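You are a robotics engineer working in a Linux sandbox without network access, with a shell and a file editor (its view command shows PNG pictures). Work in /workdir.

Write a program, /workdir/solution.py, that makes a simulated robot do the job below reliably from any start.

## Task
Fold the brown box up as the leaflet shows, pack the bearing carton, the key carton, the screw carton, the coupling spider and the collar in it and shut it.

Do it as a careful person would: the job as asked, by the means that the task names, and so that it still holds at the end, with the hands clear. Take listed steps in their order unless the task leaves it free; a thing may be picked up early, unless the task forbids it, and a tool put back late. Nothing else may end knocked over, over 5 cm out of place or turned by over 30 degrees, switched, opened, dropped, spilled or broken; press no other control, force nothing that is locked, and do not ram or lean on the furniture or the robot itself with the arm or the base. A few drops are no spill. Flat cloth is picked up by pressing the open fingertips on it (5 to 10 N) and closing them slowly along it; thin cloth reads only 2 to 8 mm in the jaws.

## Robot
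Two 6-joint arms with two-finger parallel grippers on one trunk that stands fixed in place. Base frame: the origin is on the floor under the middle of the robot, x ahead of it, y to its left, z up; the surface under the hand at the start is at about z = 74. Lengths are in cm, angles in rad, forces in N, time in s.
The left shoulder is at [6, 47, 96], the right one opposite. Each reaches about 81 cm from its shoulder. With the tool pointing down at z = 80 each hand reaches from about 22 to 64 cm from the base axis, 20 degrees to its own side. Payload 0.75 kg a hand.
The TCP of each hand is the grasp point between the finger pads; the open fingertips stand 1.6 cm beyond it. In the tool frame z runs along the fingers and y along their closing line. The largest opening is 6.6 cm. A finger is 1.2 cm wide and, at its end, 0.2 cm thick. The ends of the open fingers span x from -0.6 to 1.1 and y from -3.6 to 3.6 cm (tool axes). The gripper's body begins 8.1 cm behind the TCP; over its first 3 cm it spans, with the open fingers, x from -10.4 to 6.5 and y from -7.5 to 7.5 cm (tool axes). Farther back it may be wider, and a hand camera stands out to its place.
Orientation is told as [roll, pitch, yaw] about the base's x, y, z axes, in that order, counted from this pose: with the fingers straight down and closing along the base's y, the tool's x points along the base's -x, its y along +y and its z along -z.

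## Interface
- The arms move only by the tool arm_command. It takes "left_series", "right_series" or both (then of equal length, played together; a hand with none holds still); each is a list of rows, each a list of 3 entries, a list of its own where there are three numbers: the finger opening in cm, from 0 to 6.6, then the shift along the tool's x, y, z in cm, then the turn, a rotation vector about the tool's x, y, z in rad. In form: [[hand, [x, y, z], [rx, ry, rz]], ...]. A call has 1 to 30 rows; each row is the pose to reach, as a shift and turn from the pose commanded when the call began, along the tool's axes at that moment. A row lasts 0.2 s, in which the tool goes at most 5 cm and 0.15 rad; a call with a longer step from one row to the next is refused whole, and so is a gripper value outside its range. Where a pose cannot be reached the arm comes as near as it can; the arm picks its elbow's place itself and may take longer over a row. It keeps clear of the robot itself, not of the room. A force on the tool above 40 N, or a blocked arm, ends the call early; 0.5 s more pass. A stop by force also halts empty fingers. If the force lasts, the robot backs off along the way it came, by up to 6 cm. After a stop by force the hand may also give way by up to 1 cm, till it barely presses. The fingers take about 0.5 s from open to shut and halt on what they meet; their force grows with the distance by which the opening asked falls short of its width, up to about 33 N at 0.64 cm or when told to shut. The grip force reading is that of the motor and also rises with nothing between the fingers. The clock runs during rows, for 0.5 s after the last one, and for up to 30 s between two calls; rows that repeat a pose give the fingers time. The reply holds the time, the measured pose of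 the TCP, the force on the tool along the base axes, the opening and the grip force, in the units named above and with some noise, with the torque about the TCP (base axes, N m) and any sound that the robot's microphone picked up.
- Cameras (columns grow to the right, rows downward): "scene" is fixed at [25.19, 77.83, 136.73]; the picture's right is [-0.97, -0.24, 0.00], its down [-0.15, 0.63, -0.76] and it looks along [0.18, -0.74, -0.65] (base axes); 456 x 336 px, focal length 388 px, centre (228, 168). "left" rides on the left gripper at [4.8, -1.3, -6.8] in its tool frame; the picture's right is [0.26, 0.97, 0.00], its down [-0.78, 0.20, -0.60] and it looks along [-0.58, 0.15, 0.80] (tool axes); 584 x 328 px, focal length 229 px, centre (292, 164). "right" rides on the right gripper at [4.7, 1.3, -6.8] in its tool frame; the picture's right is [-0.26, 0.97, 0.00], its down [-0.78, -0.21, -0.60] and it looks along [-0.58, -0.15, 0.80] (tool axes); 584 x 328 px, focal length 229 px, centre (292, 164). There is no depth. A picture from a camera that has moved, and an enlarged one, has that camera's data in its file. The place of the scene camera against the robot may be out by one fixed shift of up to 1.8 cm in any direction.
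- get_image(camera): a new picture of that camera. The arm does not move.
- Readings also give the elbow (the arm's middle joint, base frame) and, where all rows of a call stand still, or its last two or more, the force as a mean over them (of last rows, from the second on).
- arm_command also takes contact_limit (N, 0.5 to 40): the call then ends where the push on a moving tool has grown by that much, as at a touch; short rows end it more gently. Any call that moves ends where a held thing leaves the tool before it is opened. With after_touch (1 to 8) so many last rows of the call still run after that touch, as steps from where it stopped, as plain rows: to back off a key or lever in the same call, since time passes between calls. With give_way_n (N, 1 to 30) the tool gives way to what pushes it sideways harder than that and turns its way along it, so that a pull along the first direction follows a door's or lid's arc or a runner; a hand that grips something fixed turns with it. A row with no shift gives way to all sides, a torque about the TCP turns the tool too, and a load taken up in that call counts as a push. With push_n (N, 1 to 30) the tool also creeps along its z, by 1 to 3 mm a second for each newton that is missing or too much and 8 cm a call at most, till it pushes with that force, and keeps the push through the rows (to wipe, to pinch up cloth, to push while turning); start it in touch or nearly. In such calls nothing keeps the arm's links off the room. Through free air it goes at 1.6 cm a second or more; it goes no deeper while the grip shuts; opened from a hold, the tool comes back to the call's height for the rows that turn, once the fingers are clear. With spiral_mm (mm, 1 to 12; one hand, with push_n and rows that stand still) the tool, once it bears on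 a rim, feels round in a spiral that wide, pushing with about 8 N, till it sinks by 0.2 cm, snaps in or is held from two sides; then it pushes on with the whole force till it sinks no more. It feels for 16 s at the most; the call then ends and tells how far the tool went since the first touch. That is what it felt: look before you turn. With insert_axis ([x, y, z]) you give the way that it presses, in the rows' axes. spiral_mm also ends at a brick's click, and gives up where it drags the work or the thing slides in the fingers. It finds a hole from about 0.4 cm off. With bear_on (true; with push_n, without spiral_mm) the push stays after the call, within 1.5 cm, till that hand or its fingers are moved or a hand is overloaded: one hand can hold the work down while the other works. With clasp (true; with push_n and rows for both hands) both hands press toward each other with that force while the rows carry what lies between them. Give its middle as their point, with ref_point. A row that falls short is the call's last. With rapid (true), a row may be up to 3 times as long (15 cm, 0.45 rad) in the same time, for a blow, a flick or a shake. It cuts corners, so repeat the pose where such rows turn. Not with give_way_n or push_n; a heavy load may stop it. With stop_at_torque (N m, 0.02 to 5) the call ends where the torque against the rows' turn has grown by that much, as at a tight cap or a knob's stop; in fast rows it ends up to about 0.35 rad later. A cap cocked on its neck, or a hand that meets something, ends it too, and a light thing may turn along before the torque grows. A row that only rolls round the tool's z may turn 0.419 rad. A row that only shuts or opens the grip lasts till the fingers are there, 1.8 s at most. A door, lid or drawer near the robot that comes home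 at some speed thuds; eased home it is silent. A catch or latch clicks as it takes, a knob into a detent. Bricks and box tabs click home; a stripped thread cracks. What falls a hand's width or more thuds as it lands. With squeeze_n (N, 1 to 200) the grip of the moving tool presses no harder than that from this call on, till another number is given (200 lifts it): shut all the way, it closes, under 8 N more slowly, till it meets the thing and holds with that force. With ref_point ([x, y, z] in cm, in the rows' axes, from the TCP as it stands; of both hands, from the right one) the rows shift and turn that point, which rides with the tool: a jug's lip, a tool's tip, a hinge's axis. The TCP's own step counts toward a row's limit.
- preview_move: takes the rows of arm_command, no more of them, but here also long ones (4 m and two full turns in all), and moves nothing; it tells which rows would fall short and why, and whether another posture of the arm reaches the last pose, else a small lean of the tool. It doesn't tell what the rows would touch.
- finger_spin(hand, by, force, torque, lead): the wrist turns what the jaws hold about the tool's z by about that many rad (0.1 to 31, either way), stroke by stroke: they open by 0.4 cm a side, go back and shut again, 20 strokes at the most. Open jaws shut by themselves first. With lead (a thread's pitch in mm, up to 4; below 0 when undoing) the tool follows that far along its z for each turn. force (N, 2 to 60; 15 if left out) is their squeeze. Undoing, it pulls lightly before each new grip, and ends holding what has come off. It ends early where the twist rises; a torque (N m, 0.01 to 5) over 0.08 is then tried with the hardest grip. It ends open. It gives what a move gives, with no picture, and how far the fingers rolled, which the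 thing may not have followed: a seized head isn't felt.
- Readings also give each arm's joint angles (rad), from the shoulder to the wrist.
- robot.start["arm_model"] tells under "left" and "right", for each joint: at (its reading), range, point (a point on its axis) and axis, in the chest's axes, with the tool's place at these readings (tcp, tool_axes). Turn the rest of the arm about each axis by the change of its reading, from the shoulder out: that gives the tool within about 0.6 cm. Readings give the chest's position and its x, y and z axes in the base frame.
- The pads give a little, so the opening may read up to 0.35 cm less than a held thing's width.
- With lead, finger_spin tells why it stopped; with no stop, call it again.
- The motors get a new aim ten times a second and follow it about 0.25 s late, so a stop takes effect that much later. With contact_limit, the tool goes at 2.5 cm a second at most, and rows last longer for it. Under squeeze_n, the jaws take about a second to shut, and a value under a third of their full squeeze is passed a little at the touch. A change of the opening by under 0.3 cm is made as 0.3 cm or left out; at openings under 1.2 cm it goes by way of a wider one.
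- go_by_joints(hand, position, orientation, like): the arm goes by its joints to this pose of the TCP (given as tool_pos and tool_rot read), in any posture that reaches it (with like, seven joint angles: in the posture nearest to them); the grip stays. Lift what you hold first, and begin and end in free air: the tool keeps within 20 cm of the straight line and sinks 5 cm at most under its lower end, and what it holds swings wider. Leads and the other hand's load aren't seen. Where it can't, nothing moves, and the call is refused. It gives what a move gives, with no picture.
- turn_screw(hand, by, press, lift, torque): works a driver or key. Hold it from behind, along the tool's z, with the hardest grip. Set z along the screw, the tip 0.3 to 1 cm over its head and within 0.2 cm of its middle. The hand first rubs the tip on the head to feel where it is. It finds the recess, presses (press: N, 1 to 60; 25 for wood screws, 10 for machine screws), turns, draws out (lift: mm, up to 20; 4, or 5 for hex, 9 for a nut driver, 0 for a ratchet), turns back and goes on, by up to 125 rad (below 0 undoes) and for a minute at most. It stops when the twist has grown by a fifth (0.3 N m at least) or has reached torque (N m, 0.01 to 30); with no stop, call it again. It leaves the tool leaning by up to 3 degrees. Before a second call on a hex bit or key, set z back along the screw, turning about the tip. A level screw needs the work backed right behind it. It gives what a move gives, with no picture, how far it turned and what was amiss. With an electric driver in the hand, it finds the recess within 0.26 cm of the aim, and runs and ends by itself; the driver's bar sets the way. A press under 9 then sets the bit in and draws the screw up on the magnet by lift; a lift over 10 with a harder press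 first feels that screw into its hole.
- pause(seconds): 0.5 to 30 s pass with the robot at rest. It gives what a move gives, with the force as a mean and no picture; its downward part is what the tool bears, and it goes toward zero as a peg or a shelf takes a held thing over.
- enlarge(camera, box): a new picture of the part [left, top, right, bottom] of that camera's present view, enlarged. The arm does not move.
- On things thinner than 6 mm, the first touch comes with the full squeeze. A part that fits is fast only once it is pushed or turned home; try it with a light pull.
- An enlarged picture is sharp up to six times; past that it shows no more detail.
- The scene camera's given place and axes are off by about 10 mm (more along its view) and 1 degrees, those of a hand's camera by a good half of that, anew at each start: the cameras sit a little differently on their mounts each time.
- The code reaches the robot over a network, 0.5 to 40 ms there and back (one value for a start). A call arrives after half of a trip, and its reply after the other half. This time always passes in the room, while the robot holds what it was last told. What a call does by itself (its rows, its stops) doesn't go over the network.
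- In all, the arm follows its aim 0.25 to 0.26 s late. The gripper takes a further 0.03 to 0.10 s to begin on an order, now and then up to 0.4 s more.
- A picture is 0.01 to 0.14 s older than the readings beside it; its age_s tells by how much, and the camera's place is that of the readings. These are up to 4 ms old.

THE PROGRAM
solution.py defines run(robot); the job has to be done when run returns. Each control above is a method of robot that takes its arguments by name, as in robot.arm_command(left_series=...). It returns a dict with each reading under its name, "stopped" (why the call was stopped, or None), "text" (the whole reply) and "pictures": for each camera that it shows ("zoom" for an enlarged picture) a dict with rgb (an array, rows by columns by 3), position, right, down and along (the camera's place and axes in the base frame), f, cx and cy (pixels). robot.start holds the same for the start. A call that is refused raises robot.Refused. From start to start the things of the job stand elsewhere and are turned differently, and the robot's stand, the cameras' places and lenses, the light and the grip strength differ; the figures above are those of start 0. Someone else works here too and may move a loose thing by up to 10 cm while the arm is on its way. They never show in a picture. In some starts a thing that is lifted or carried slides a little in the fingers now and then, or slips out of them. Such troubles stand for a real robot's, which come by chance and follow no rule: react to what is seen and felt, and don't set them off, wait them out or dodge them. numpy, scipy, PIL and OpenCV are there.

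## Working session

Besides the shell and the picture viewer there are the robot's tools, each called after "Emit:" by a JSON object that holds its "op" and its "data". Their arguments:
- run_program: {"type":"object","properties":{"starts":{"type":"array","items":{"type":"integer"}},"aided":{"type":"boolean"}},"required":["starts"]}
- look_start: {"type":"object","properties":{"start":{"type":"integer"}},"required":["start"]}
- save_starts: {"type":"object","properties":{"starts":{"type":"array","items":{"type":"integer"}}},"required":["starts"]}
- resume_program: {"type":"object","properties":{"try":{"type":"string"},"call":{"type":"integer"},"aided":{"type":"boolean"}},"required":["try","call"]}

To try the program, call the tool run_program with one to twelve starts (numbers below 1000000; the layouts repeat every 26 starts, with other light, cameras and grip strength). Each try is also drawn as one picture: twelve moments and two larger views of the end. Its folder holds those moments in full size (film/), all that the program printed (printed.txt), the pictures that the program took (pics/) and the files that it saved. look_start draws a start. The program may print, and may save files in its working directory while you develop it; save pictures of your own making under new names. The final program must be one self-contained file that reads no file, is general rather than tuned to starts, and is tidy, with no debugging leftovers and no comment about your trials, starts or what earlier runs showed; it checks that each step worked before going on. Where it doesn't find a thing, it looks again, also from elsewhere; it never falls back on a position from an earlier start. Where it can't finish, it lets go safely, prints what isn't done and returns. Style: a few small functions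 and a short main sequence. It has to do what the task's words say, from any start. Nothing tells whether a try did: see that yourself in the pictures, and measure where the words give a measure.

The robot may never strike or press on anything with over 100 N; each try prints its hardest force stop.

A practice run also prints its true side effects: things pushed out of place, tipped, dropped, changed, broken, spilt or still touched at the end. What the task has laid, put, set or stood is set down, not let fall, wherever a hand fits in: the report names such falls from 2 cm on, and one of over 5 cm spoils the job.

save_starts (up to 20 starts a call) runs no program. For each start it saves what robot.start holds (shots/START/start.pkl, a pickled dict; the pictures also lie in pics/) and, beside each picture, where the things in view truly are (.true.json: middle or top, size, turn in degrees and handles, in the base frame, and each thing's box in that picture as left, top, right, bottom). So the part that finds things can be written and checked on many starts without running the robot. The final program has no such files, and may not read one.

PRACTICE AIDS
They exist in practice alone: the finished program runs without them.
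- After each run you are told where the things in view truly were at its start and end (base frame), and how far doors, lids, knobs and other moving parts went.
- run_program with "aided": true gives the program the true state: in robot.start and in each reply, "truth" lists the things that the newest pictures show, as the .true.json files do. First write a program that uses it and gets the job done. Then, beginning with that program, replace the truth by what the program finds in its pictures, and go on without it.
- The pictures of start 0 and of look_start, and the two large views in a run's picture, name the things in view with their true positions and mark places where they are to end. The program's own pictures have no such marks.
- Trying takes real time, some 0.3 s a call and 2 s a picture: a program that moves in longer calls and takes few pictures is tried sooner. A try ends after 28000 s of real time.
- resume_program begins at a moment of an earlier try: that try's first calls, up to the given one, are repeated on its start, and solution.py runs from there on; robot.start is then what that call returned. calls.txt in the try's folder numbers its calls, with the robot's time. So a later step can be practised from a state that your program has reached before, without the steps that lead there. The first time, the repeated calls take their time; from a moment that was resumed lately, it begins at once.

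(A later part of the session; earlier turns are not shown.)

```bash
cd /workdir && ls src dev && wc -l src/* dev/*.py && cat src/10_arms.py
```

```text
dev:
an.py
e1.py
e2.py
e3.py
e4.py
e5.py
e6.py
e7.py
e8.py
e9.py
geo.py
h.py
kin.py
lay.py
lib0.py
mk.py
mock.py
show.py
t0.py
t1.py
t2.py
t3.py

src:
10_arms.py
20_box.py
35_hold.py
40_crease.py
50_walls.py
  258 src/10_arms.py
   70 src/20_box.py
   55 src/35_hold.py
   85 src/40_crease.py
   69 src/50_walls.py
   68 dev/an.py
   17 dev/e1.py
   15 dev/e2.py
   12 dev/e3.py
   21 dev/e4.py
   28 dev/e5.py
   27 dev/e6.py
   44 dev/e7.py
   24 dev/e8.py
   50 dev/e9.py
   58 dev/geo.py
   65 dev/h.py
   16 dev/kin.py
   24 dev/lay.py
  205 dev/lib0.py
    9 dev/mk.py
   37 dev/mock.py
   12 dev/show.py
   27 dev/t0.py
   24 dev/t1.py
   16 dev/t2.py
   19 dev/t3.py
 1355 total
"""Folds a roll-end mailer from its flat blank, packs five parts in it and shuts it.

Lengths are in cm and forces in N. Joint angles are in rad; folds and leans are in degrees.
"""
from collections import namedtuple

import cv2
import numpy as np
from scipy import ndimage
from scipy.optimize import least_squares
from scipy.spatial import cKDTree
from scipy.spatial.transform import Rotation

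TABLE = 74.0
OPEN = 6.6
UP = np.array([0.0, 0.0, 1.0])
NO_PUSH = np.zeros(3)


class Failed(Exception):
    """A step did not work."""


class Blocked(Failed):
    """A move was stopped or cannot be reached."""


def sin(degrees):
    return np.sin(np.radians(degrees))


def cos(degrees):
    return np.cos(np.radians(degrees))


def bearing(vector):
    return np.degrees(np.arctan2(vector[1], vector[0]))


def unit(vector):
    return np.asarray(vector, float) / np.linalg.norm(vector)


def turn(vector):
    return cv2.Rodrigues(np.asarray(vector, float))[0]


def turn_vector(matrix):
    return Rotation.from_matrix(matrix).as_rotvec()


def about_y(angle):
    return turn([0, angle, 0])


def about_z(angle):
    return turn([0, 0, angle])


# ---------------------------------------------------------------------------------------- arms

UPPER_ARM, ELBOW_BEND, FOREARM, HAND = 30.585, 0.196, 30.0, 19.97
FINGERTIP = np.array([0.35, 0.0, 1.6])
JOINT_MIN = np.array([-3.05, -1.81, 0.27, -2.95, 0.1, -3.0])
JOINT_MAX = np.array([3.05, 1.19, 3.1, 2.95, 2.1, 3.0])
JOINT_SAG = np.array([0, 18.5, 8.7, 0, 0, 0]) / 1000
JOINT_FRICTION = np.array([3, 10.5, 6.5, 2, 2, 4.5]) / 1000
JOINT_STIFFNESS = np.array([130, 200, 210, 45, 100, 30]) * 100.0

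# The point between the fingertips, the tool's axes, the opening and the force to exert.
Pose = namedtuple('Pose', 'tip axes width push', defaults=[NO_PUSH])


def shifted(pose, shift):
    return Pose(pose.tip + shift, pose.axes, pose.width)


def lowest(pose):
    """The height of the lowest corner of the fingertips."""
    return pose.tip[2] - np.abs(pose.axes[2, :2]) @ [0.45, pose.width / 2]


class Arm:
    """Kinematics of one arm, its calibration and what it was last told."""

    def __init__(self, name, reading):
        self.name = name
        self.side = 1 if name == 'left' else -1
        self.shoulder = np.array([6.0, 47.0 * self.side, 96.0])
        self.offsets = np.zeros(6)
        self.mount = np.zeros(6)
        self.trim = 0.0
        self.read(reading)
        self.take_stock()

    def read(self, reading):
        self.posture = list(reading[self.name + '_joint angles'])
        self.width = reading[self.name + '_width']
        self.grip = reading[self.name + '_finger_force']
        self.force = np.array(reading[self.name + '_ft_force'])
        self.torque = np.array(reading[self.name + '_wrist_torque'])
        axes = Rotation.from_euler('xyz', reading[self.name + '_tool_rot']).as_matrix()
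        tcp, axes = np.array(reading[self.name + '_tool_pos']), axes * [-1, 1, -1]
        self.reported = tcp, axes
        self.encoders = self.joints(Pose(tcp + axes @ FINGERTIP, axes, self.width))

    def take_stock(self):
        """Goes on from the measured pose, as the robot does at the start and after a stop."""
        self.told = self.reported
        self.aim = self.pose()
        self.slack = np.zeros(6)

    def chain(self, q):
        """The TCP, the tool's axes, and a point and an axis for each joint."""
        waist = about_z(q[0])
        fore = waist @ about_y(q[1] + q[2])
        rolled = fore @ about_z(q[3])
        axes = rolled @ about_y(q[4]) @ about_z(q[5])
        elbow = self.shoulder + UPPER_ARM * (waist @ about_y(q[1] + ELBOW_BEND))[:, 2]
        wrist = elbow + FOREARM * fore[:, 2]
        points = np.array([self.shoulder, self.shoulder, elbow, wrist, wrist, wrist])
        lines = np.array([UP, waist[:, 1], waist[:, 1], fore[:, 2], rolled[:, 1], axes[:, 2]])
        return wrist + HAND * axes[:, 2], axes, points, lines

    def pose_at(self, q, width):
        tcp, axes = self.chain(q)[:2]
        return Pose(tcp + axes @ FINGERTIP, axes, width)

    def pose(self):
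        return shifted(self.pose_at(self.encoders + self.offsets, self.width), -self.trim * UP)

    def joints(self, pose):
        wrist = pose.tip - pose.axes @ (FINGERTIP + HAND * UP) - self.shoulder
        span = (wrist @ wrist - UPPER_ARM ** 2 - FOREARM ** 2) / (2 * UPPER_ARM * FOREARM)
        elbow = np.arccos(np.clip(span, -1, 1))
        lift = (np.arctan2(np.hypot(*wrist[:2]), wrist[2])
                - np.arctan2(FOREARM * np.sin(elbow), UPPER_ARM + FOREARM * np.cos(elbow)))
        waist = np.arctan2(wrist[1], wrist[0])
        rest = (about_z(waist) @ about_y(lift + elbow)).T @ pose.axes
        return np.array([waist, lift - ELBOW_BEND, elbow + ELBOW_BEND,
                         np.arctan2(rest[1, 2], rest[0, 2]), np.arccos(np.clip(rest[2, 2], -1, 1)),
                         np.arctan2(rest[2, 1], -rest[2, 0])])

    def reaches(self, pose, margin=0.0):
        q = self.joints(pose) - self.offsets
        bent = q[2] + self.offsets[2] > JOINT_MIN[2]
        return bent and (q > JOINT_MIN + margin).all() and (q < JOINT_MAX - margin).all()

    def straight(self, poses, step, swing):
        """Small steps along straight lines through the poses."""
        steps, a = [], self.aim
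        for b in poses:
            twist = turn_vector(a.axes.T @ b.axes)
            count = int(max(np.linalg.norm(b.tip - a.tip) / step, np.linalg.norm(twist) / swing,
                            np.linalg.norm(b.push - a.push) / 4)) + 1
            for t in np.arange(1, count + 1) / count:
                steps.append(Pose(a.tip + t * (b.tip - a.tip), a.axes @ turn(t * twist),
                                  a.width + t * (b.width - a.width), a.push + t * (b.push - a.push)))
            a = b
        return steps

    def by_joints(self, pose):
        """Small steps to the pose along a straight line of the joint angles."""
        a, b = self.joints(self.aim), self.joints(pose)
        count = int(max(np.abs(b - a).max() / 0.1, np.linalg.norm(pose.tip - self.aim.tip) / 3)) + 1
        return [self.pose_at(a + t * (b - a), pose.width) for t in np.arange(1, count + 1) / count]

    def orders(self, steps):
        """What to tell the robot for these steps, allowing for offsets, friction and give."""
        orders, (tcp, axes), before = [], self.told, self.joints(self.aim)
        for pose in steps:
            q = self.joints(pose)
            self.slack = np.clip(self.slack + (q - before) / 0.004, -1, 1)
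            points, lines = self.chain(q)[2:]
            give = np.cross(lines, pose.tip - points) @ pose.push / JOINT_STIFFNESS
            goal = self.chain(q - self.offsets - JOINT_SAG + JOINT_FRICTION * self.slack + give)
            goal = goal[0] + self.trim * UP, goal[1]
            shift, twist = goal[0] - tcp, turn_vector(axes.T @ goal[1])
            count = int(max(np.linalg.norm(shift) / 4.9, np.linalg.norm(twist) / 0.148)) + 1
            orders += [(tcp + t * shift, axes @ turn(t * twist), float(np.clip(pose.width, 0, OPEN)))
                       for t in np.arange(1, count + 1) / count]
            tcp, axes, before, self.aim = goal[0], goal[1], q, pose
        return orders

    def rows(self, orders):
        tcp, axes = self.told
        self.told = orders[-1][:2]
        return [[width, (axes.T @ (p - tcp)).tolist(), turn_vector(axes.T @ r).tolist()]
                for p, r, width in orders]


class Rig:
    """Both arms, moved by poses of their fingertips."""

    def __init__(self, robot):
        self.robot = robot
        self.arms = [Arm(name, robot.start) for name in ('left', 'right')]
        self.heard = ''

    def take(self, reading):
        for arm in self.arms:
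            arm.read(reading)
        self.heard += reading['text']

    def play(self, paths, wait=1, **options):
        self.heard = ''
        orders = {arm: arm.orders(steps) for arm, steps in paths.items()}
        count = max(map(len, orders.values())) + wait
        for series in orders.values():
            series += series[-1:] * (count - len(series))
        for first in range(0, count, 30):
            rows = {arm.name + '_series': arm.rows(series[first:first + 30])
                    for arm, series in orders.items()}
            reply = self.robot.arm_command(**rows, **options)
            self.take(reply)
            if reply['stopped'] or 'out of reach' in reply['text']:
                for arm in paths:
                    arm.take_stock()
                raise Blocked(reply['stopped'] or 'a pose was out of reach')

    def move(self, arm, *poses, step=2.0, swing=0.08, **options):
        """Takes one hand through the poses along straight lines."""
        steps = arm.straight(poses, step, swing)
        if not all(map(arm.reaches, poses)):
            raise Blocked(f'the {arm.name} hand cannot reach that far')
        self.play({arm: steps}, **options)

    def travel(self, goals):
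        """Takes the hands through free air."""
        if not all(arm.reaches(pose) for arm, pose in goals.items()):
            raise Blocked('a hand cannot reach that far')
        self.play({arm: arm.by_joints(pose) for arm, pose in goals.items()})

    def restate(self, arm):
        """Tells the present pose outright, since the robot's sum of many small rows drifts."""
        tcp, axes = arm.told
        angles = Rotation.from_matrix(axes * [-1, 1, -1]).as_euler('xyz')
        self.take(self.robot.go_by_joints(hand=arm.name, position=tcp.tolist(),
                                          orientation=angles.tolist(), like=arm.posture))

    def rise(self, arm, height):
        """Lifts the fingertips to at least this height above the table."""
        missing = TABLE + height - arm.aim.tip[2]
        if missing > 0.5:
            self.move(arm, shifted(arm.aim, missing * UP), step=3.0)

    def hover(self, arm, pose, height=9.0):
        """Brings the hand over a pose, at this height above the table."""
        self.rise(arm, height)
        self.travel({arm: shifted(pose, (TABLE + height - pose.tip[2]) * UP)})
        self.restate(arm)

    def land(self, arm, pose):
        """Sets a fingertip down gently and learns from the touch how high the hand truly is."""
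        self.move(arm, shifted(pose, 1.2 * UP), wait=0)
        self.move(arm, shifted(pose, 0), pose._replace(push=-8 * UP), step=0.41)
        arm.trim += np.clip(lowest(arm.pose()) - lowest(pose), -0.5, 0.5)
```

```bash
cd /workdir && cat src/20_box.py src/35_hold.py src/40_crease.py src/50_walls.py
```

```text
# ----------------------------------------------------------------------------------------- box

CARD = 0.3
Panel = namedtuple('Panel', 'parent pivot axis outline')


def both_halves(half):
    return half + [(-u, v) for u, v in half[::-1]]


def cutting_plan():
    """The flat blank. u runs away from the robot, v from the floor's middle toward the lid."""
    plan = {
        'floor': Panel(None, (0, 0), (0, 0), both_halves([(8.18, -8.65), (8.18, 8.65)])),
        'front wall': Panel('floor', (0, -8.65), (-1, 0), both_halves([(8.3, -13.46), (8.3, -8.65)])),
        'wall top': Panel('front wall', (0, -13.46), (-1, 0),
                          both_halves([(7.93, -14.12), (7.93, -13.46)])),
        'inner wall': Panel('wall top', (0, -14.12), (-1, 0), both_halves(
            [(2.72, -18.5), (2.95, -18.8), (6.0, -18.8), (6.27, -18.5), (7.56, -18.5), (7.93, -14.12)])),
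        'back wall': Panel('floor', (0, 8.65), (1, 0), both_halves([(8.18, 8.65), (8.18, 13.45)])),
        'lid': Panel('back wall', (0, 13.45), (1, 0), both_halves([(7.82, 13.45), (7.82, 29.75)])),
        'flap': Panel('lid', (0, 29.75), (1, 0), both_halves([(7.3, 29.75), (6.1, 33.72)])),
    }
    paired = {
        'side': ('floor', (8.15, 0), (0, -1), [(8.15, -8.32), (13, -8.32), (13, 8.32), (8.15, 8.32)]),
        'front ear': ('{} side', (0, -8.32), (-1, 0),
                      [(8.54, -8.32), (8.54, -14.13), (11.8, -14.13), (12.8, -12.13), (12.8, -8.32)]),
        'back ear': ('{} side', (0, 8.32), (1, 0),
                     [(12.8, 8.32), (12.8, 11.88), (11.8, 13.85), (8.55, 13.85), (8.55, 8.32)]),
        'wing': ('lid', (7.7, 0), (0, -1), [(7.7, 14.08), (8.6, 14.3), (9.25, 14.7), (10.18, 15.66),
                                            (10.97, 16.9), (11.8, 18.47), (11.8, 27.55), (7.7, 29.1)]),
    }
    for where, s in (('far', 1), ('near', -1)):
        for name, (parent, pivot, axis, outline) in paired.items():
            plan[f'{where} {name}'] = Panel(parent.format(where), (s * pivot[0], pivot[1]),
                                            (axis[0], s * axis[1]), [(s * u, v) for u, v in outline[::s]])
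    return plan


PANELS = cutting_plan()


class Box:
    """Where the box lies and how far each panel is folded.

    The lid may point to either side; v is mirrored with it, so one plan serves for both.
    """

    def __init__(self, place, lid_side):
        self.place = np.array(place, float)
        self.lid_side = lid_side
        self.folds = dict.fromkeys(PANELS, 0.0)

    @property
    def axes(self):
        return about_z(np.radians(self.place[2])) * [1, self.lid_side, 1]

    def to_base(self, points):
        return np.asarray(points, float) @ self.axes.T + [*self.place[:2], TABLE]

    def from_base(self, points):
        return (points - self.to_base([0, 0, 0])) @ self.axes

    def pose(self, tip, fingers, camera, width, push=NO_PUSH):
        """A pose given in the box's axes: where the fingers point, and the camera's side."""
        z = self.axes @ unit(fingers)
        y = unit(np.cross(z, self.axes @ camera))
        return Pose(self.to_base(tip), np.c_[np.cross(y, z), y, z], width, self.axes @ push)


# ------------------------------------------------------------------------------------- holding

def bear_on_both(rig, arm, pose_for):
    """Feels for the roll at which both fingertips of the pressing hand touch.

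    pose_for(lift) has one fingertip raised by that much; the lift found is returned.
    """
    low, high = pose_for(-0.35), pose_for(0.35)
    raised = np.sign(high.axes[2, 1] - low.axes[2, 1])

    def height():
        pose = arm.pose()
        return pose.tip[2] + raised * OPEN / 2 * pose.axes[2, 1]

    rig.land(arm, low)
    rig.move(arm, low)
    ground = height()
    rig.move(arm, high)
    lift = 0.35
    for _ in range(4):
        gap = height() - ground
        if gap < 0.04:
            break
        lift = max(lift - gap, -0.35)
        rig.move(arm, pose_for(lift))
    return lift


def pressing(box, spot, lean, camera, lift, force):
    """Both open fingertips on the flat card, side by side along u, leaning toward v."""
    pose = box.pose([*spot, CARD], [lift / OPEN, sin(lean), -cos(lean)], [0, camera, 0], OPEN,
                    -force * UP)
    return pose._replace(tip=pose.tip + 0.45 * np.sign(pose.axes[2, 0]) * pose.axes[:, 0])


def hold(rig, box, arm, spot, lean, camera, force=16.0):
    rig.hover(arm, pressing(box, spot, lean, camera, 0, 0))
    return bear_on_both(rig, arm, lambda lift: pressing(box, spot, lean, camera, lift, force))


def pin(rig, box, arm, spot, lean, camera):
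    pose = pressing(box, spot, lean, camera, 0, 16)._replace(width=1.5)
    rig.hover(arm, pose)
    rig.land(arm, pose)
    rig.move(arm, pose)


def drag(rig, box, arm, goal, spot, lean, camera):
    lift = hold(rig, box, arm, spot, lean, camera, 15)
    a, b = (pressing(at, spot, lean, camera, lift, 12) for at in (box, Box(goal, box.lid_side)))
    push = a.push + 7 * unit(b.tip - a.tip)
    rig.move(arm, a._replace(push=push), b._replace(push=push), b, step=1.0, swing=0.04)
    box.place = np.array(goal, float)
    rig.rise(arm, 9)

# ------------------------------------------------------------------------------------ creasing

PRESS = 15.0


class Crease:
    """Folds one panel with one hand: one finger pins the card down, the other works the panel.

    Points are (outward from the hinge, up from the table).
    """

    def __init__(self, rig, box, arm, name, hinge, outward, length, camera):
        self.rig, self.box, self.arm, self.name, self.length = rig, box, arm, name, length
        self.hinge, self.outward, self.camera = (np.array([*v, 0.0]) for v in (hinge, outward, camera))

    def outside(self, fold, radius):
        """A point on the panel's outer face."""
        return (radius * np.array([cos(fold), sin(fold)])
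                + CARD / 2 * np.array([sin(fold), 1 - cos(fold)]))

    def pose(self, inset, roll, width, press=PRESS, told=None):
        """The pinning fingertip stands inset from the hinge and the hand is rolled over it."""
        across = cos(roll) * self.outward + sin(roll) * UP
        square = sin(roll) * self.outward - cos(roll) * UP
        fingers = cos(CORNER) * square - sin(CORNER) * self.camera
        camera = cos(CORNER) * self.camera + sin(CORNER) * square
        tip = self.hinge - inset * self.outward + CARD * UP + width / 2 * across - 0.45 * camera
        return self.box.pose(tip, fingers, camera, width if told is None else told, -press * UP)

    def touching(self, inset, fold, radius, **how):
        """The pose that has the working fingertip on the panel."""
        span = self.outside(fold, radius) - [-inset, CARD]
        return self.pose(inset, bearing(span), np.linalg.norm(span), **how)

    def let_go(self, inset, roll):
        self.rig.move(self.arm, self.pose(inset, roll, OPEN, 6), step=0.4, wait=0, squeeze_n=200)
        self.rig.move(self.arm, shifted(self.pose(inset, 5, OPEN), 1.2 * UP), swing=0.12, wait=0)

    def pick_up(self):
        """Pinches the edge of the flat panel and rolls it off the table."""
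        inset = OPEN - self.length - 0.55

        def standing(lift, width=OPEN):
            return self.pose(inset, bearing([OPEN, lift - CARD]), width, 19)

        def pinching(pose):
            return pose._replace(width=self.length, push=self.box.axes @ (-19 * UP - 6 * self.outward))

        self.rig.hover(self.arm, standing(0))
        lift = bear_on_both(self.rig, self.arm, standing)
        self.rig.move(self.arm, pinching(standing(lift - 0.05, inset + self.length)), squeeze_n=16, wait=4)
        self.rig.move(self.arm, *[pinching(self.touching(inset, fold, self.length))
                                  for fold in range(4, 66, 4)], swing=0.06)
        self.let_go(inset, 35)

    def roll_up(self, most):
        """Takes the raised edge on the finger's face and rolls it on, over the top if it gets there."""
        fold = self.box.folds[self.name]
        edge = self.outside(fold, self.length)
        inset = min(OPEN - edge[0] - 0.45, self.length + 0.4)
        depth = min(edge[1] - CARD, self.length - 2.3)
        poses, roll = [], 0.0
        while fold - roll < 86 and (roll < 42 or fold - roll > 42):
            fold += 5
            span = self.outside(fold, self.length) - [-inset, CARD]
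            if roll < 20 or (roll < 34 and inset < 3.5) or (roll < 42 and fold - roll < 55):
                roll = bearing(span) - np.degrees(np.arcsin(min(1, depth / np.linalg.norm(span))))
            width = span @ [cos(roll), sin(roll)]
            poses.append(self.pose(inset, roll, width - 0.15, told=width - 0.6))
        if fold - roll > 55:
            radius = inset * sin(roll) + 0.2
            clear = 180 if inset > self.length else 90 + roll + np.degrees(
                np.arcsin(inset * cos(roll) / self.length))
            poses += [self.touching(inset, f, radius) for f in np.linspace(roll + 95, min(most, clear), 8)]
        start = self.pose(inset, 1, OPEN)
        self.rig.hover(self.arm, start)
        self.rig.land(self.arm, start)
        self.rig.move(self.arm, start)
        self.rig.move(self.arm, poses[0], poses[0], *poses, swing=0.06, squeeze_n=12, wait=2)
        self.let_go(inset, min(roll, 30))


CORNER = 10.0


# --------------------------------------------------------------------------------------- walls

def leaning(arm, tip, camera, width, least=0.0):
    """The most upright pose that reaches this point, leaning away from the shoulder."""
    away = unit((tip - arm.shoulder) * [1, 1, 0])
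    for lean in np.arange(least, 45, 2.0):
        z = sin(lean) * away - cos(lean) * UP
        y = unit(np.cross(z, camera))
        pose = Pose(tip, np.c_[np.cross(y, z), y, z], width)
        if arm.reaches(pose, 0.1):
            break
    return pose


def turn_ear(rig, box, arm, where, end):
    """Takes an ear between the fingers and turns it in, far enough to spring back square."""
    s, start = (1 if where == 'far' else -1), box.folds[f'{where} {end} ear']
    along = np.array([0, 1 if end == 'back' else -1, 0])

    def astride(fold, side, width, camera):
        rising, inward = np.array([s * cos(side), 0, sin(side)]), np.array([-s * sin(side), 0, cos(side)])
        ear = cos(fold) * along + sin(fold) * inward
        tip = [8.15 * s, 0, -0.6] + 8.32 * along + 3.5 * rising + 4.2 * ear
        return box.pose(tip, -UP, camera * ear, width)

    def path(camera):
        return [astride(start, box.folds[where + ' side'], 3.5, camera),
                *[astride(fold, 86, 0, camera) for fold in np.linspace(start, 156, 16)]]

    camera = min((1, -1), key=lambda c: max(abs(arm.joints(pose)[5]) for pose in path(c)))
    first, shut, *poses = path(camera)
    rig.hover(arm, first)
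    rig.move(arm, first, shut._replace(width=2), shut, step=1.5, squeeze_n=20, wait=3)
    rig.move(arm, *poses, swing=0.1)
    rig.move(arm, *[astride(fold, 82, 2.5 * (fold < 125), camera) for fold in range(145, 84, -15)],
             swing=0.14, wait=0, squeeze_n=200)
    rig.rise(arm, 9)


def at_front(box, v, z, roll, width, finger):
    """The hand rolled toward the front wall, with its inner (1) or outer (-1) fingertip at v, z."""
    across = np.array([0, cos(roll), sin(roll)])
    return box.pose([0, v, z] - finger * width / 2 * across, [0, sin(roll), -cos(roll)], [-1, 0, 0], width)


def raise_front(rig, box, arm):
    """Slides one finger under the lifted edge and swings the front wall up on it."""
    poses = [at_front(box, v, z, 45, OPEN, -1) for v, z in (
        (-20.0, 0.3), (-18.2, 0.35), (-16.5, 2.0), (-14, 3.2), (-11, 3.8), (-8.8, 4.0))]
    rig.hover(arm, poses[0], 12)
    for p in poses:
        rig.move(arm, p, step=1.0)
    rig.move(arm, at_front(box, -13, 4, 45, OPEN, -1), at_front(box, -19, 8, 45, OPEN, -1))


def roll_front(rig, box, arm):
    """Rolls the inner wall over the ears and pinches it to the front wall."""
    def pose(v, z, roll, width, told=None):
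        return at_front(box, v, z, roll, width, 1)._replace(width=width if told is None else told)

    poses = [pose(-8.65 - 8 * cos(angle), 8 * sin(angle), 45, 4.1) for angle in range(38, 101, 10)]
    rig.move(arm, pose(-19, 12, 45, 4.1), pose(-18, 5.5, 45, 4.1))
    rig.move(arm, *poses)
    for fold, roll in ((45, 45), (60, 45), (75, 38), (90, 30), (105, 22), (120, 15), (135, 10), (150, 5), (165, 2)):
        v = -8.65 + 0.66 * sin(fold / 2) + 2.7 * sin(fold) - 0.15 * cos(fold)
        z = 4.96 + 0.66 * cos(fold / 2) + 2.7 * cos(fold) + 0.15 * sin(fold)
        rig.move(arm, pose(v, z, roll, 4.1 if fold < 70 else (v + 8.9) / cos(roll)))
    rig.move(arm, pose(-7.84, 2.0, 0, 0.96, 0), wait=4)
```

```bash
cd /workdir && cat dev/h.py dev/t0.py dev/t1.py dev/mk.py; cat o
```

```text
# ================= dev harness =================
import sys, pickle, base64, traceback, time, inspect
np.set_printoptions(precision=2, suppress=True, linewidth=200)
def F(v,n=1): return ' '.join(f'%.{n}f'%a for a in v)
SHORT={'front wall':'fw','wall top':'wt','inner wall':'iw','back wall':'bw','lid':'lid','flap':'flap','far side':'fs','near side':'ns','far front ear':'ffe','near front ear':'nfe','far back ear':'fbe','near back ear':'nbe','far wing':'fwg','near wing':'nwg'}
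class Spy:
    def __init__(s,robot):
        s.r=robot; s.start=robot.start; s.n=0; s.true={}; s.place=None; s.side=1; s.things={}; s.shown={}; s.fresh=set(); s.verbose=True; s.rig=None; s.log=[]; s.tilt=0
        s.scene=robot.start.get('pictures',{}).get('scene'); s.note(robot.start)
    def note(s,r):
        th={t['name']:t for t in r.get('truth',[])}; s.things.update(th); s.fresh=set()
        if 'brown box' in th:
            b=th['brown box']; c=np.array(b['centre']); num=0; s.tilt=b['tilt']
            for n,d in(('back wall',8.65j),('front wall',-8.65j),('left side',-8.15),('right side',8.15)):
                if 'brown box '+n in th: num+=complex(*(np.array(th['brown box '+n]['pivot'])-c)[:2])*np.conj(d)
            y=np.degrees(np.angle(num)) if num else b['yaw']; s.side=1 if abs(y)<90 else -1
            s.place=np.array([c[0],c[1],(y+90)%180-90]); s.fresh.add('floor')
        for k,t in th.items():
            if k.startswith('brown box ') and 'now' in t:
                k=k[10:].replace('lid wing','wing').replace('lid flap','flap').replace('right','far' if s.side>0 else 'near').replace('left','near' if s.side>0 else 'far'); s.true[k]=t['now']; s.fresh.add(k)
    def news(s):
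        o=[f'{SHORT[k]}={v:.0f}' for k,v in s.true.items() if abs(v-s.shown.get(k,0))>1.9]
        s.shown.update({k:v for k,v in s.true.items() if abs(v-s.shown.get(k,0))>1.9})
        if s.place is not None and np.abs((s.place-s.shown.get('place',0))*[1,1,.3]).max()>.25: s.shown['place']=s.place; o.append('@'+F(s.place))
        if s.tilt>1: o.append(f'tilt{s.tilt}')
        return ' '.join(o)
    def __getattr__(s,name):
        def call(**k):
            r=getattr(s.r,name)(**k); s.n+=1; s.note(r)
            if name=='arm_command':
                st=[f for f in inspect.stack(0)[1:] if f.function not in('play','move','travel')][0]; o=[]
                for a in s.rig.arms:
                    a.read(r)
                    if a.name+'_series' in k: o.append(f"{a.name[0]} e[{F(a.pose().tip-a.aim.tip)}] F[{F(a.force,0)}] w{a.width:.2f} g{a.grip:.0f}")
                extra=[l[:150] for l in r['text'].split('\n') if not l.startswith(('clock','left_','right_','chest','left joints','right joints','stops so far'))]
                s.log.append((s.n,st.function,[tuple(a.pose()) for a in s.rig.arms],dict(s.true),s.place,s.side))
                if s.verbose and (st.function not in('hover','rise','bear_on_both','land','park') or extra): print(s.n,st.function,*o,s.news(),*extra)
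            return r
        return call
    def zoom(s,P,half=16):
        p=s.scene;d=np.array(P)-p['position'];z=d@p['along'];x=(d@p['right'])/z*p['f']+p['cx'];y=(d@p['down'])/z*p['f']+p['cy'];k=half/z*p['f']
        return s.enlarge(camera='scene',box=[max(0,int(x-k*1.357)),max(0,int(y-k)),min(456,int(x+k*1.357)),min(336,int(y+k))])
def checkpoint(rig,box,tag,**more):
    s=rig.robot; print('CHECKPOINT',tag,s.n)
    if not MOCK: pickle.dump(dict(n=s.n,arms=[{k:(tuple(v) if k=='aim' else v) for k,v in a.__dict__.items()} for a in rig.arms],box=box.__dict__,more=more,spy={k:s.__dict__[k] for k in('true','place','side','shown','things')},scene={k:v for k,v in s.scene.items() if k!='rgb'}),open(f'cp_{tag}.pkl','wb'))
def run(robot):
    global MOCK
    MOCK=robot.__class__.__name__=='Mock'; out=sys.stdout
    if not MOCK: sys.stdout=open('out.txt','w',buffering=1)
    spy=Spy(robot); box=None; st=RESUME and pickle.loads(base64.b64decode(RESUME))
    if st:
        rig=Rig.__new__(Rig); rig.robot=spy; rig.arms=[Arm.__new__(Arm) for _ in 'lr']; rig.heard=''
        for a,d in zip(rig.arms,st['arms']): a.__dict__.update(d); a.aim=Pose(*a.aim)
        box=Box([0,0,0],1); box.__dict__.update(st['box']); spy.__dict__.update(st['spy']); spy.n=st['n']; spy.scene=st['scene']; spy.more=st['more']
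        if MOCK: robot.put(rig.arms)
    else: rig=Rig(spy)
    spy.rig=rig; spy.verbose=not MOCK
    if MOCK: robot.spy=spy
    try: trial(rig,box,spy)
    except Failed as e: print("FAILED",e,[f.name for f in traceback.extract_tb(e.__traceback__)])
    except Exception: print(traceback.format_exc()[-700:])
    finally:
        sys.stdout=out
        if not MOCK: pickle.dump(spy.log,open('log.pkl','wb'))
DQ17={'left':[2.68,0.68,-1.18,-6.29,0.96,-2.56],'right':[-0.54,1.23,-2.01,-0.66,3.41,1.63]}
def tlook(rig,box,cam=None):
    s=rig.robot
    if cam: s.get_image(camera=cam)
    if not MOCK: box.place=s.place.copy(); box.folds.update(s.true)
def start17(rig):
    for a in rig.arms: a.offsets=np.radians(DQ17[a.name])*[-a.side,1,1,-a.side,1,-a.side]; a.take_stock(); rig.restate(a)
    return Box([34.8,2,2.45],1)
def park(rig,box,arm):
    s=arm.side*box.lid_side; rig.rise(arm,9); rig.travel({arm:box.pose([0,30 if s>0 else -16,20],[0,0,-1],[0,s,0],OPEN)})
def fold(rig,box,arm,name,hinge,out,L,cam,least,most=180):
    c=Crease(rig,box,arm,name,hinge,out,L,cam); print(name)
    for i in range(5):
        rig.hover(arm,c.pose(1,0,OPEN)) if i==0 else rig.rise(arm,9); tlook(rig,box,arm.name if i==0 else None); f=box.folds[name]
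        if f>=least: break
        c.pick_up() if f<6 else c.roll_up(most)
        box.folds[name]=14 if f<6 else 35 if f<25 else 77 if f<60 else 95
def trial(rig,box,spy):
    todo=STAGES[STAGES.index(spy.more['stage'])+1:] if box else STAGES
    box=box or start17(rig)
    for st in todo: globals()['s_'+st](rig,box,*rig.arms); checkpoint(rig,box,st,stage=st)
def bring(rig,box,arm,goal,tol=.7):
    for i in range(4):
        tlook(rig,box); e=(box.place-goal)*[1,.5,.2]
        if np.abs(e).max()<tol: break
        drag(rig,box,arm,goal,(0,-2),10,-1)
    tlook(rig,box)
def s_far(rig,box,back,front):
    park(rig,box,back)
    bring(rig,box,front,[34,-8,0]); tlook(rig,box,"right")
    fold(rig,box,front,'far side',(8.15,-1),(1,0),4.85,(0,-1),70,146)
    bring(rig,box,front,[38.5,-8,0]); tlook(rig,box)
def s_sides(rig,box,back,front):
    fold(rig,box,front,'near side',(-8.15,-1),(-1,0),4.85,(0,-1),70,146)
    bring(rig,box,front,[34,-5,0]); tlook(rig,box)
    fold(rig,box,front,'inner wall',(0,-14.12),(0,-1),4.38,(-1,0),12)
    park(rig,box,front)
def s_ears(rig,box,back,front):
    tlook(rig,box,'left')
    hold(rig,box,front,(0,-11.5),25,1); tlook(rig,box)
    for where in('far','near'): turn_ear(rig,box,back,where,'back'); tlook(rig,box)
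    park(rig,box,front); park(rig,box,back); tlook(rig,box,'right')
    hold(rig,box,back,(0,15),-10,-1); tlook(rig,box)
    for where in('far','near'): turn_ear(rig,box,front,where,'front'); tlook(rig,box)
    park(rig,box,front); park(rig,box,back); tlook(rig,box,'left'); tlook(rig,box,'right')
def s_raised(rig,box,back,front):
    pin(rig,box,back,(0,3.5),-30,-1); tlook(rig,box)
    raise_front(rig,box,front)
def s_front(rig,box,back,front):
    roll_front(rig,box,front)
STAGES=['far','sides','ears',"raised","front"]
"""mk.py experiment [run-prefix checkpoint]"""
import sys,glob,base64,pickle
src=''.join(open(f).read() for f in sorted(glob.glob('/workdir/src/*.py')))
if len(sys.argv)>1:
    res=None
    if len(sys.argv)>3:
        f=sorted(glob.glob(f'/workdir/runs/{sys.argv[2]}*/cp_{sys.argv[3]}.pkl'))[-1]; res=base64.b64encode(open(f,'rb').read()); print('resume',f.split('/')[-2],'call',pickle.load(open(f,'rb'))['n'])
    src+=open('/workdir/dev/h.py').read()+f'RESUME={res!r}\n'+open('/workdir/dev/t0.py').read()+open(f'/workdir/dev/{sys.argv[1]}.py').read()
open('/workdir/solution.py','w').write(src.rstrip('\n')+'\n')
#!/bin/sh
cut -c1-${2:-200} $(ls -d runs/${1:-}* | tail -1)/out.txt
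```

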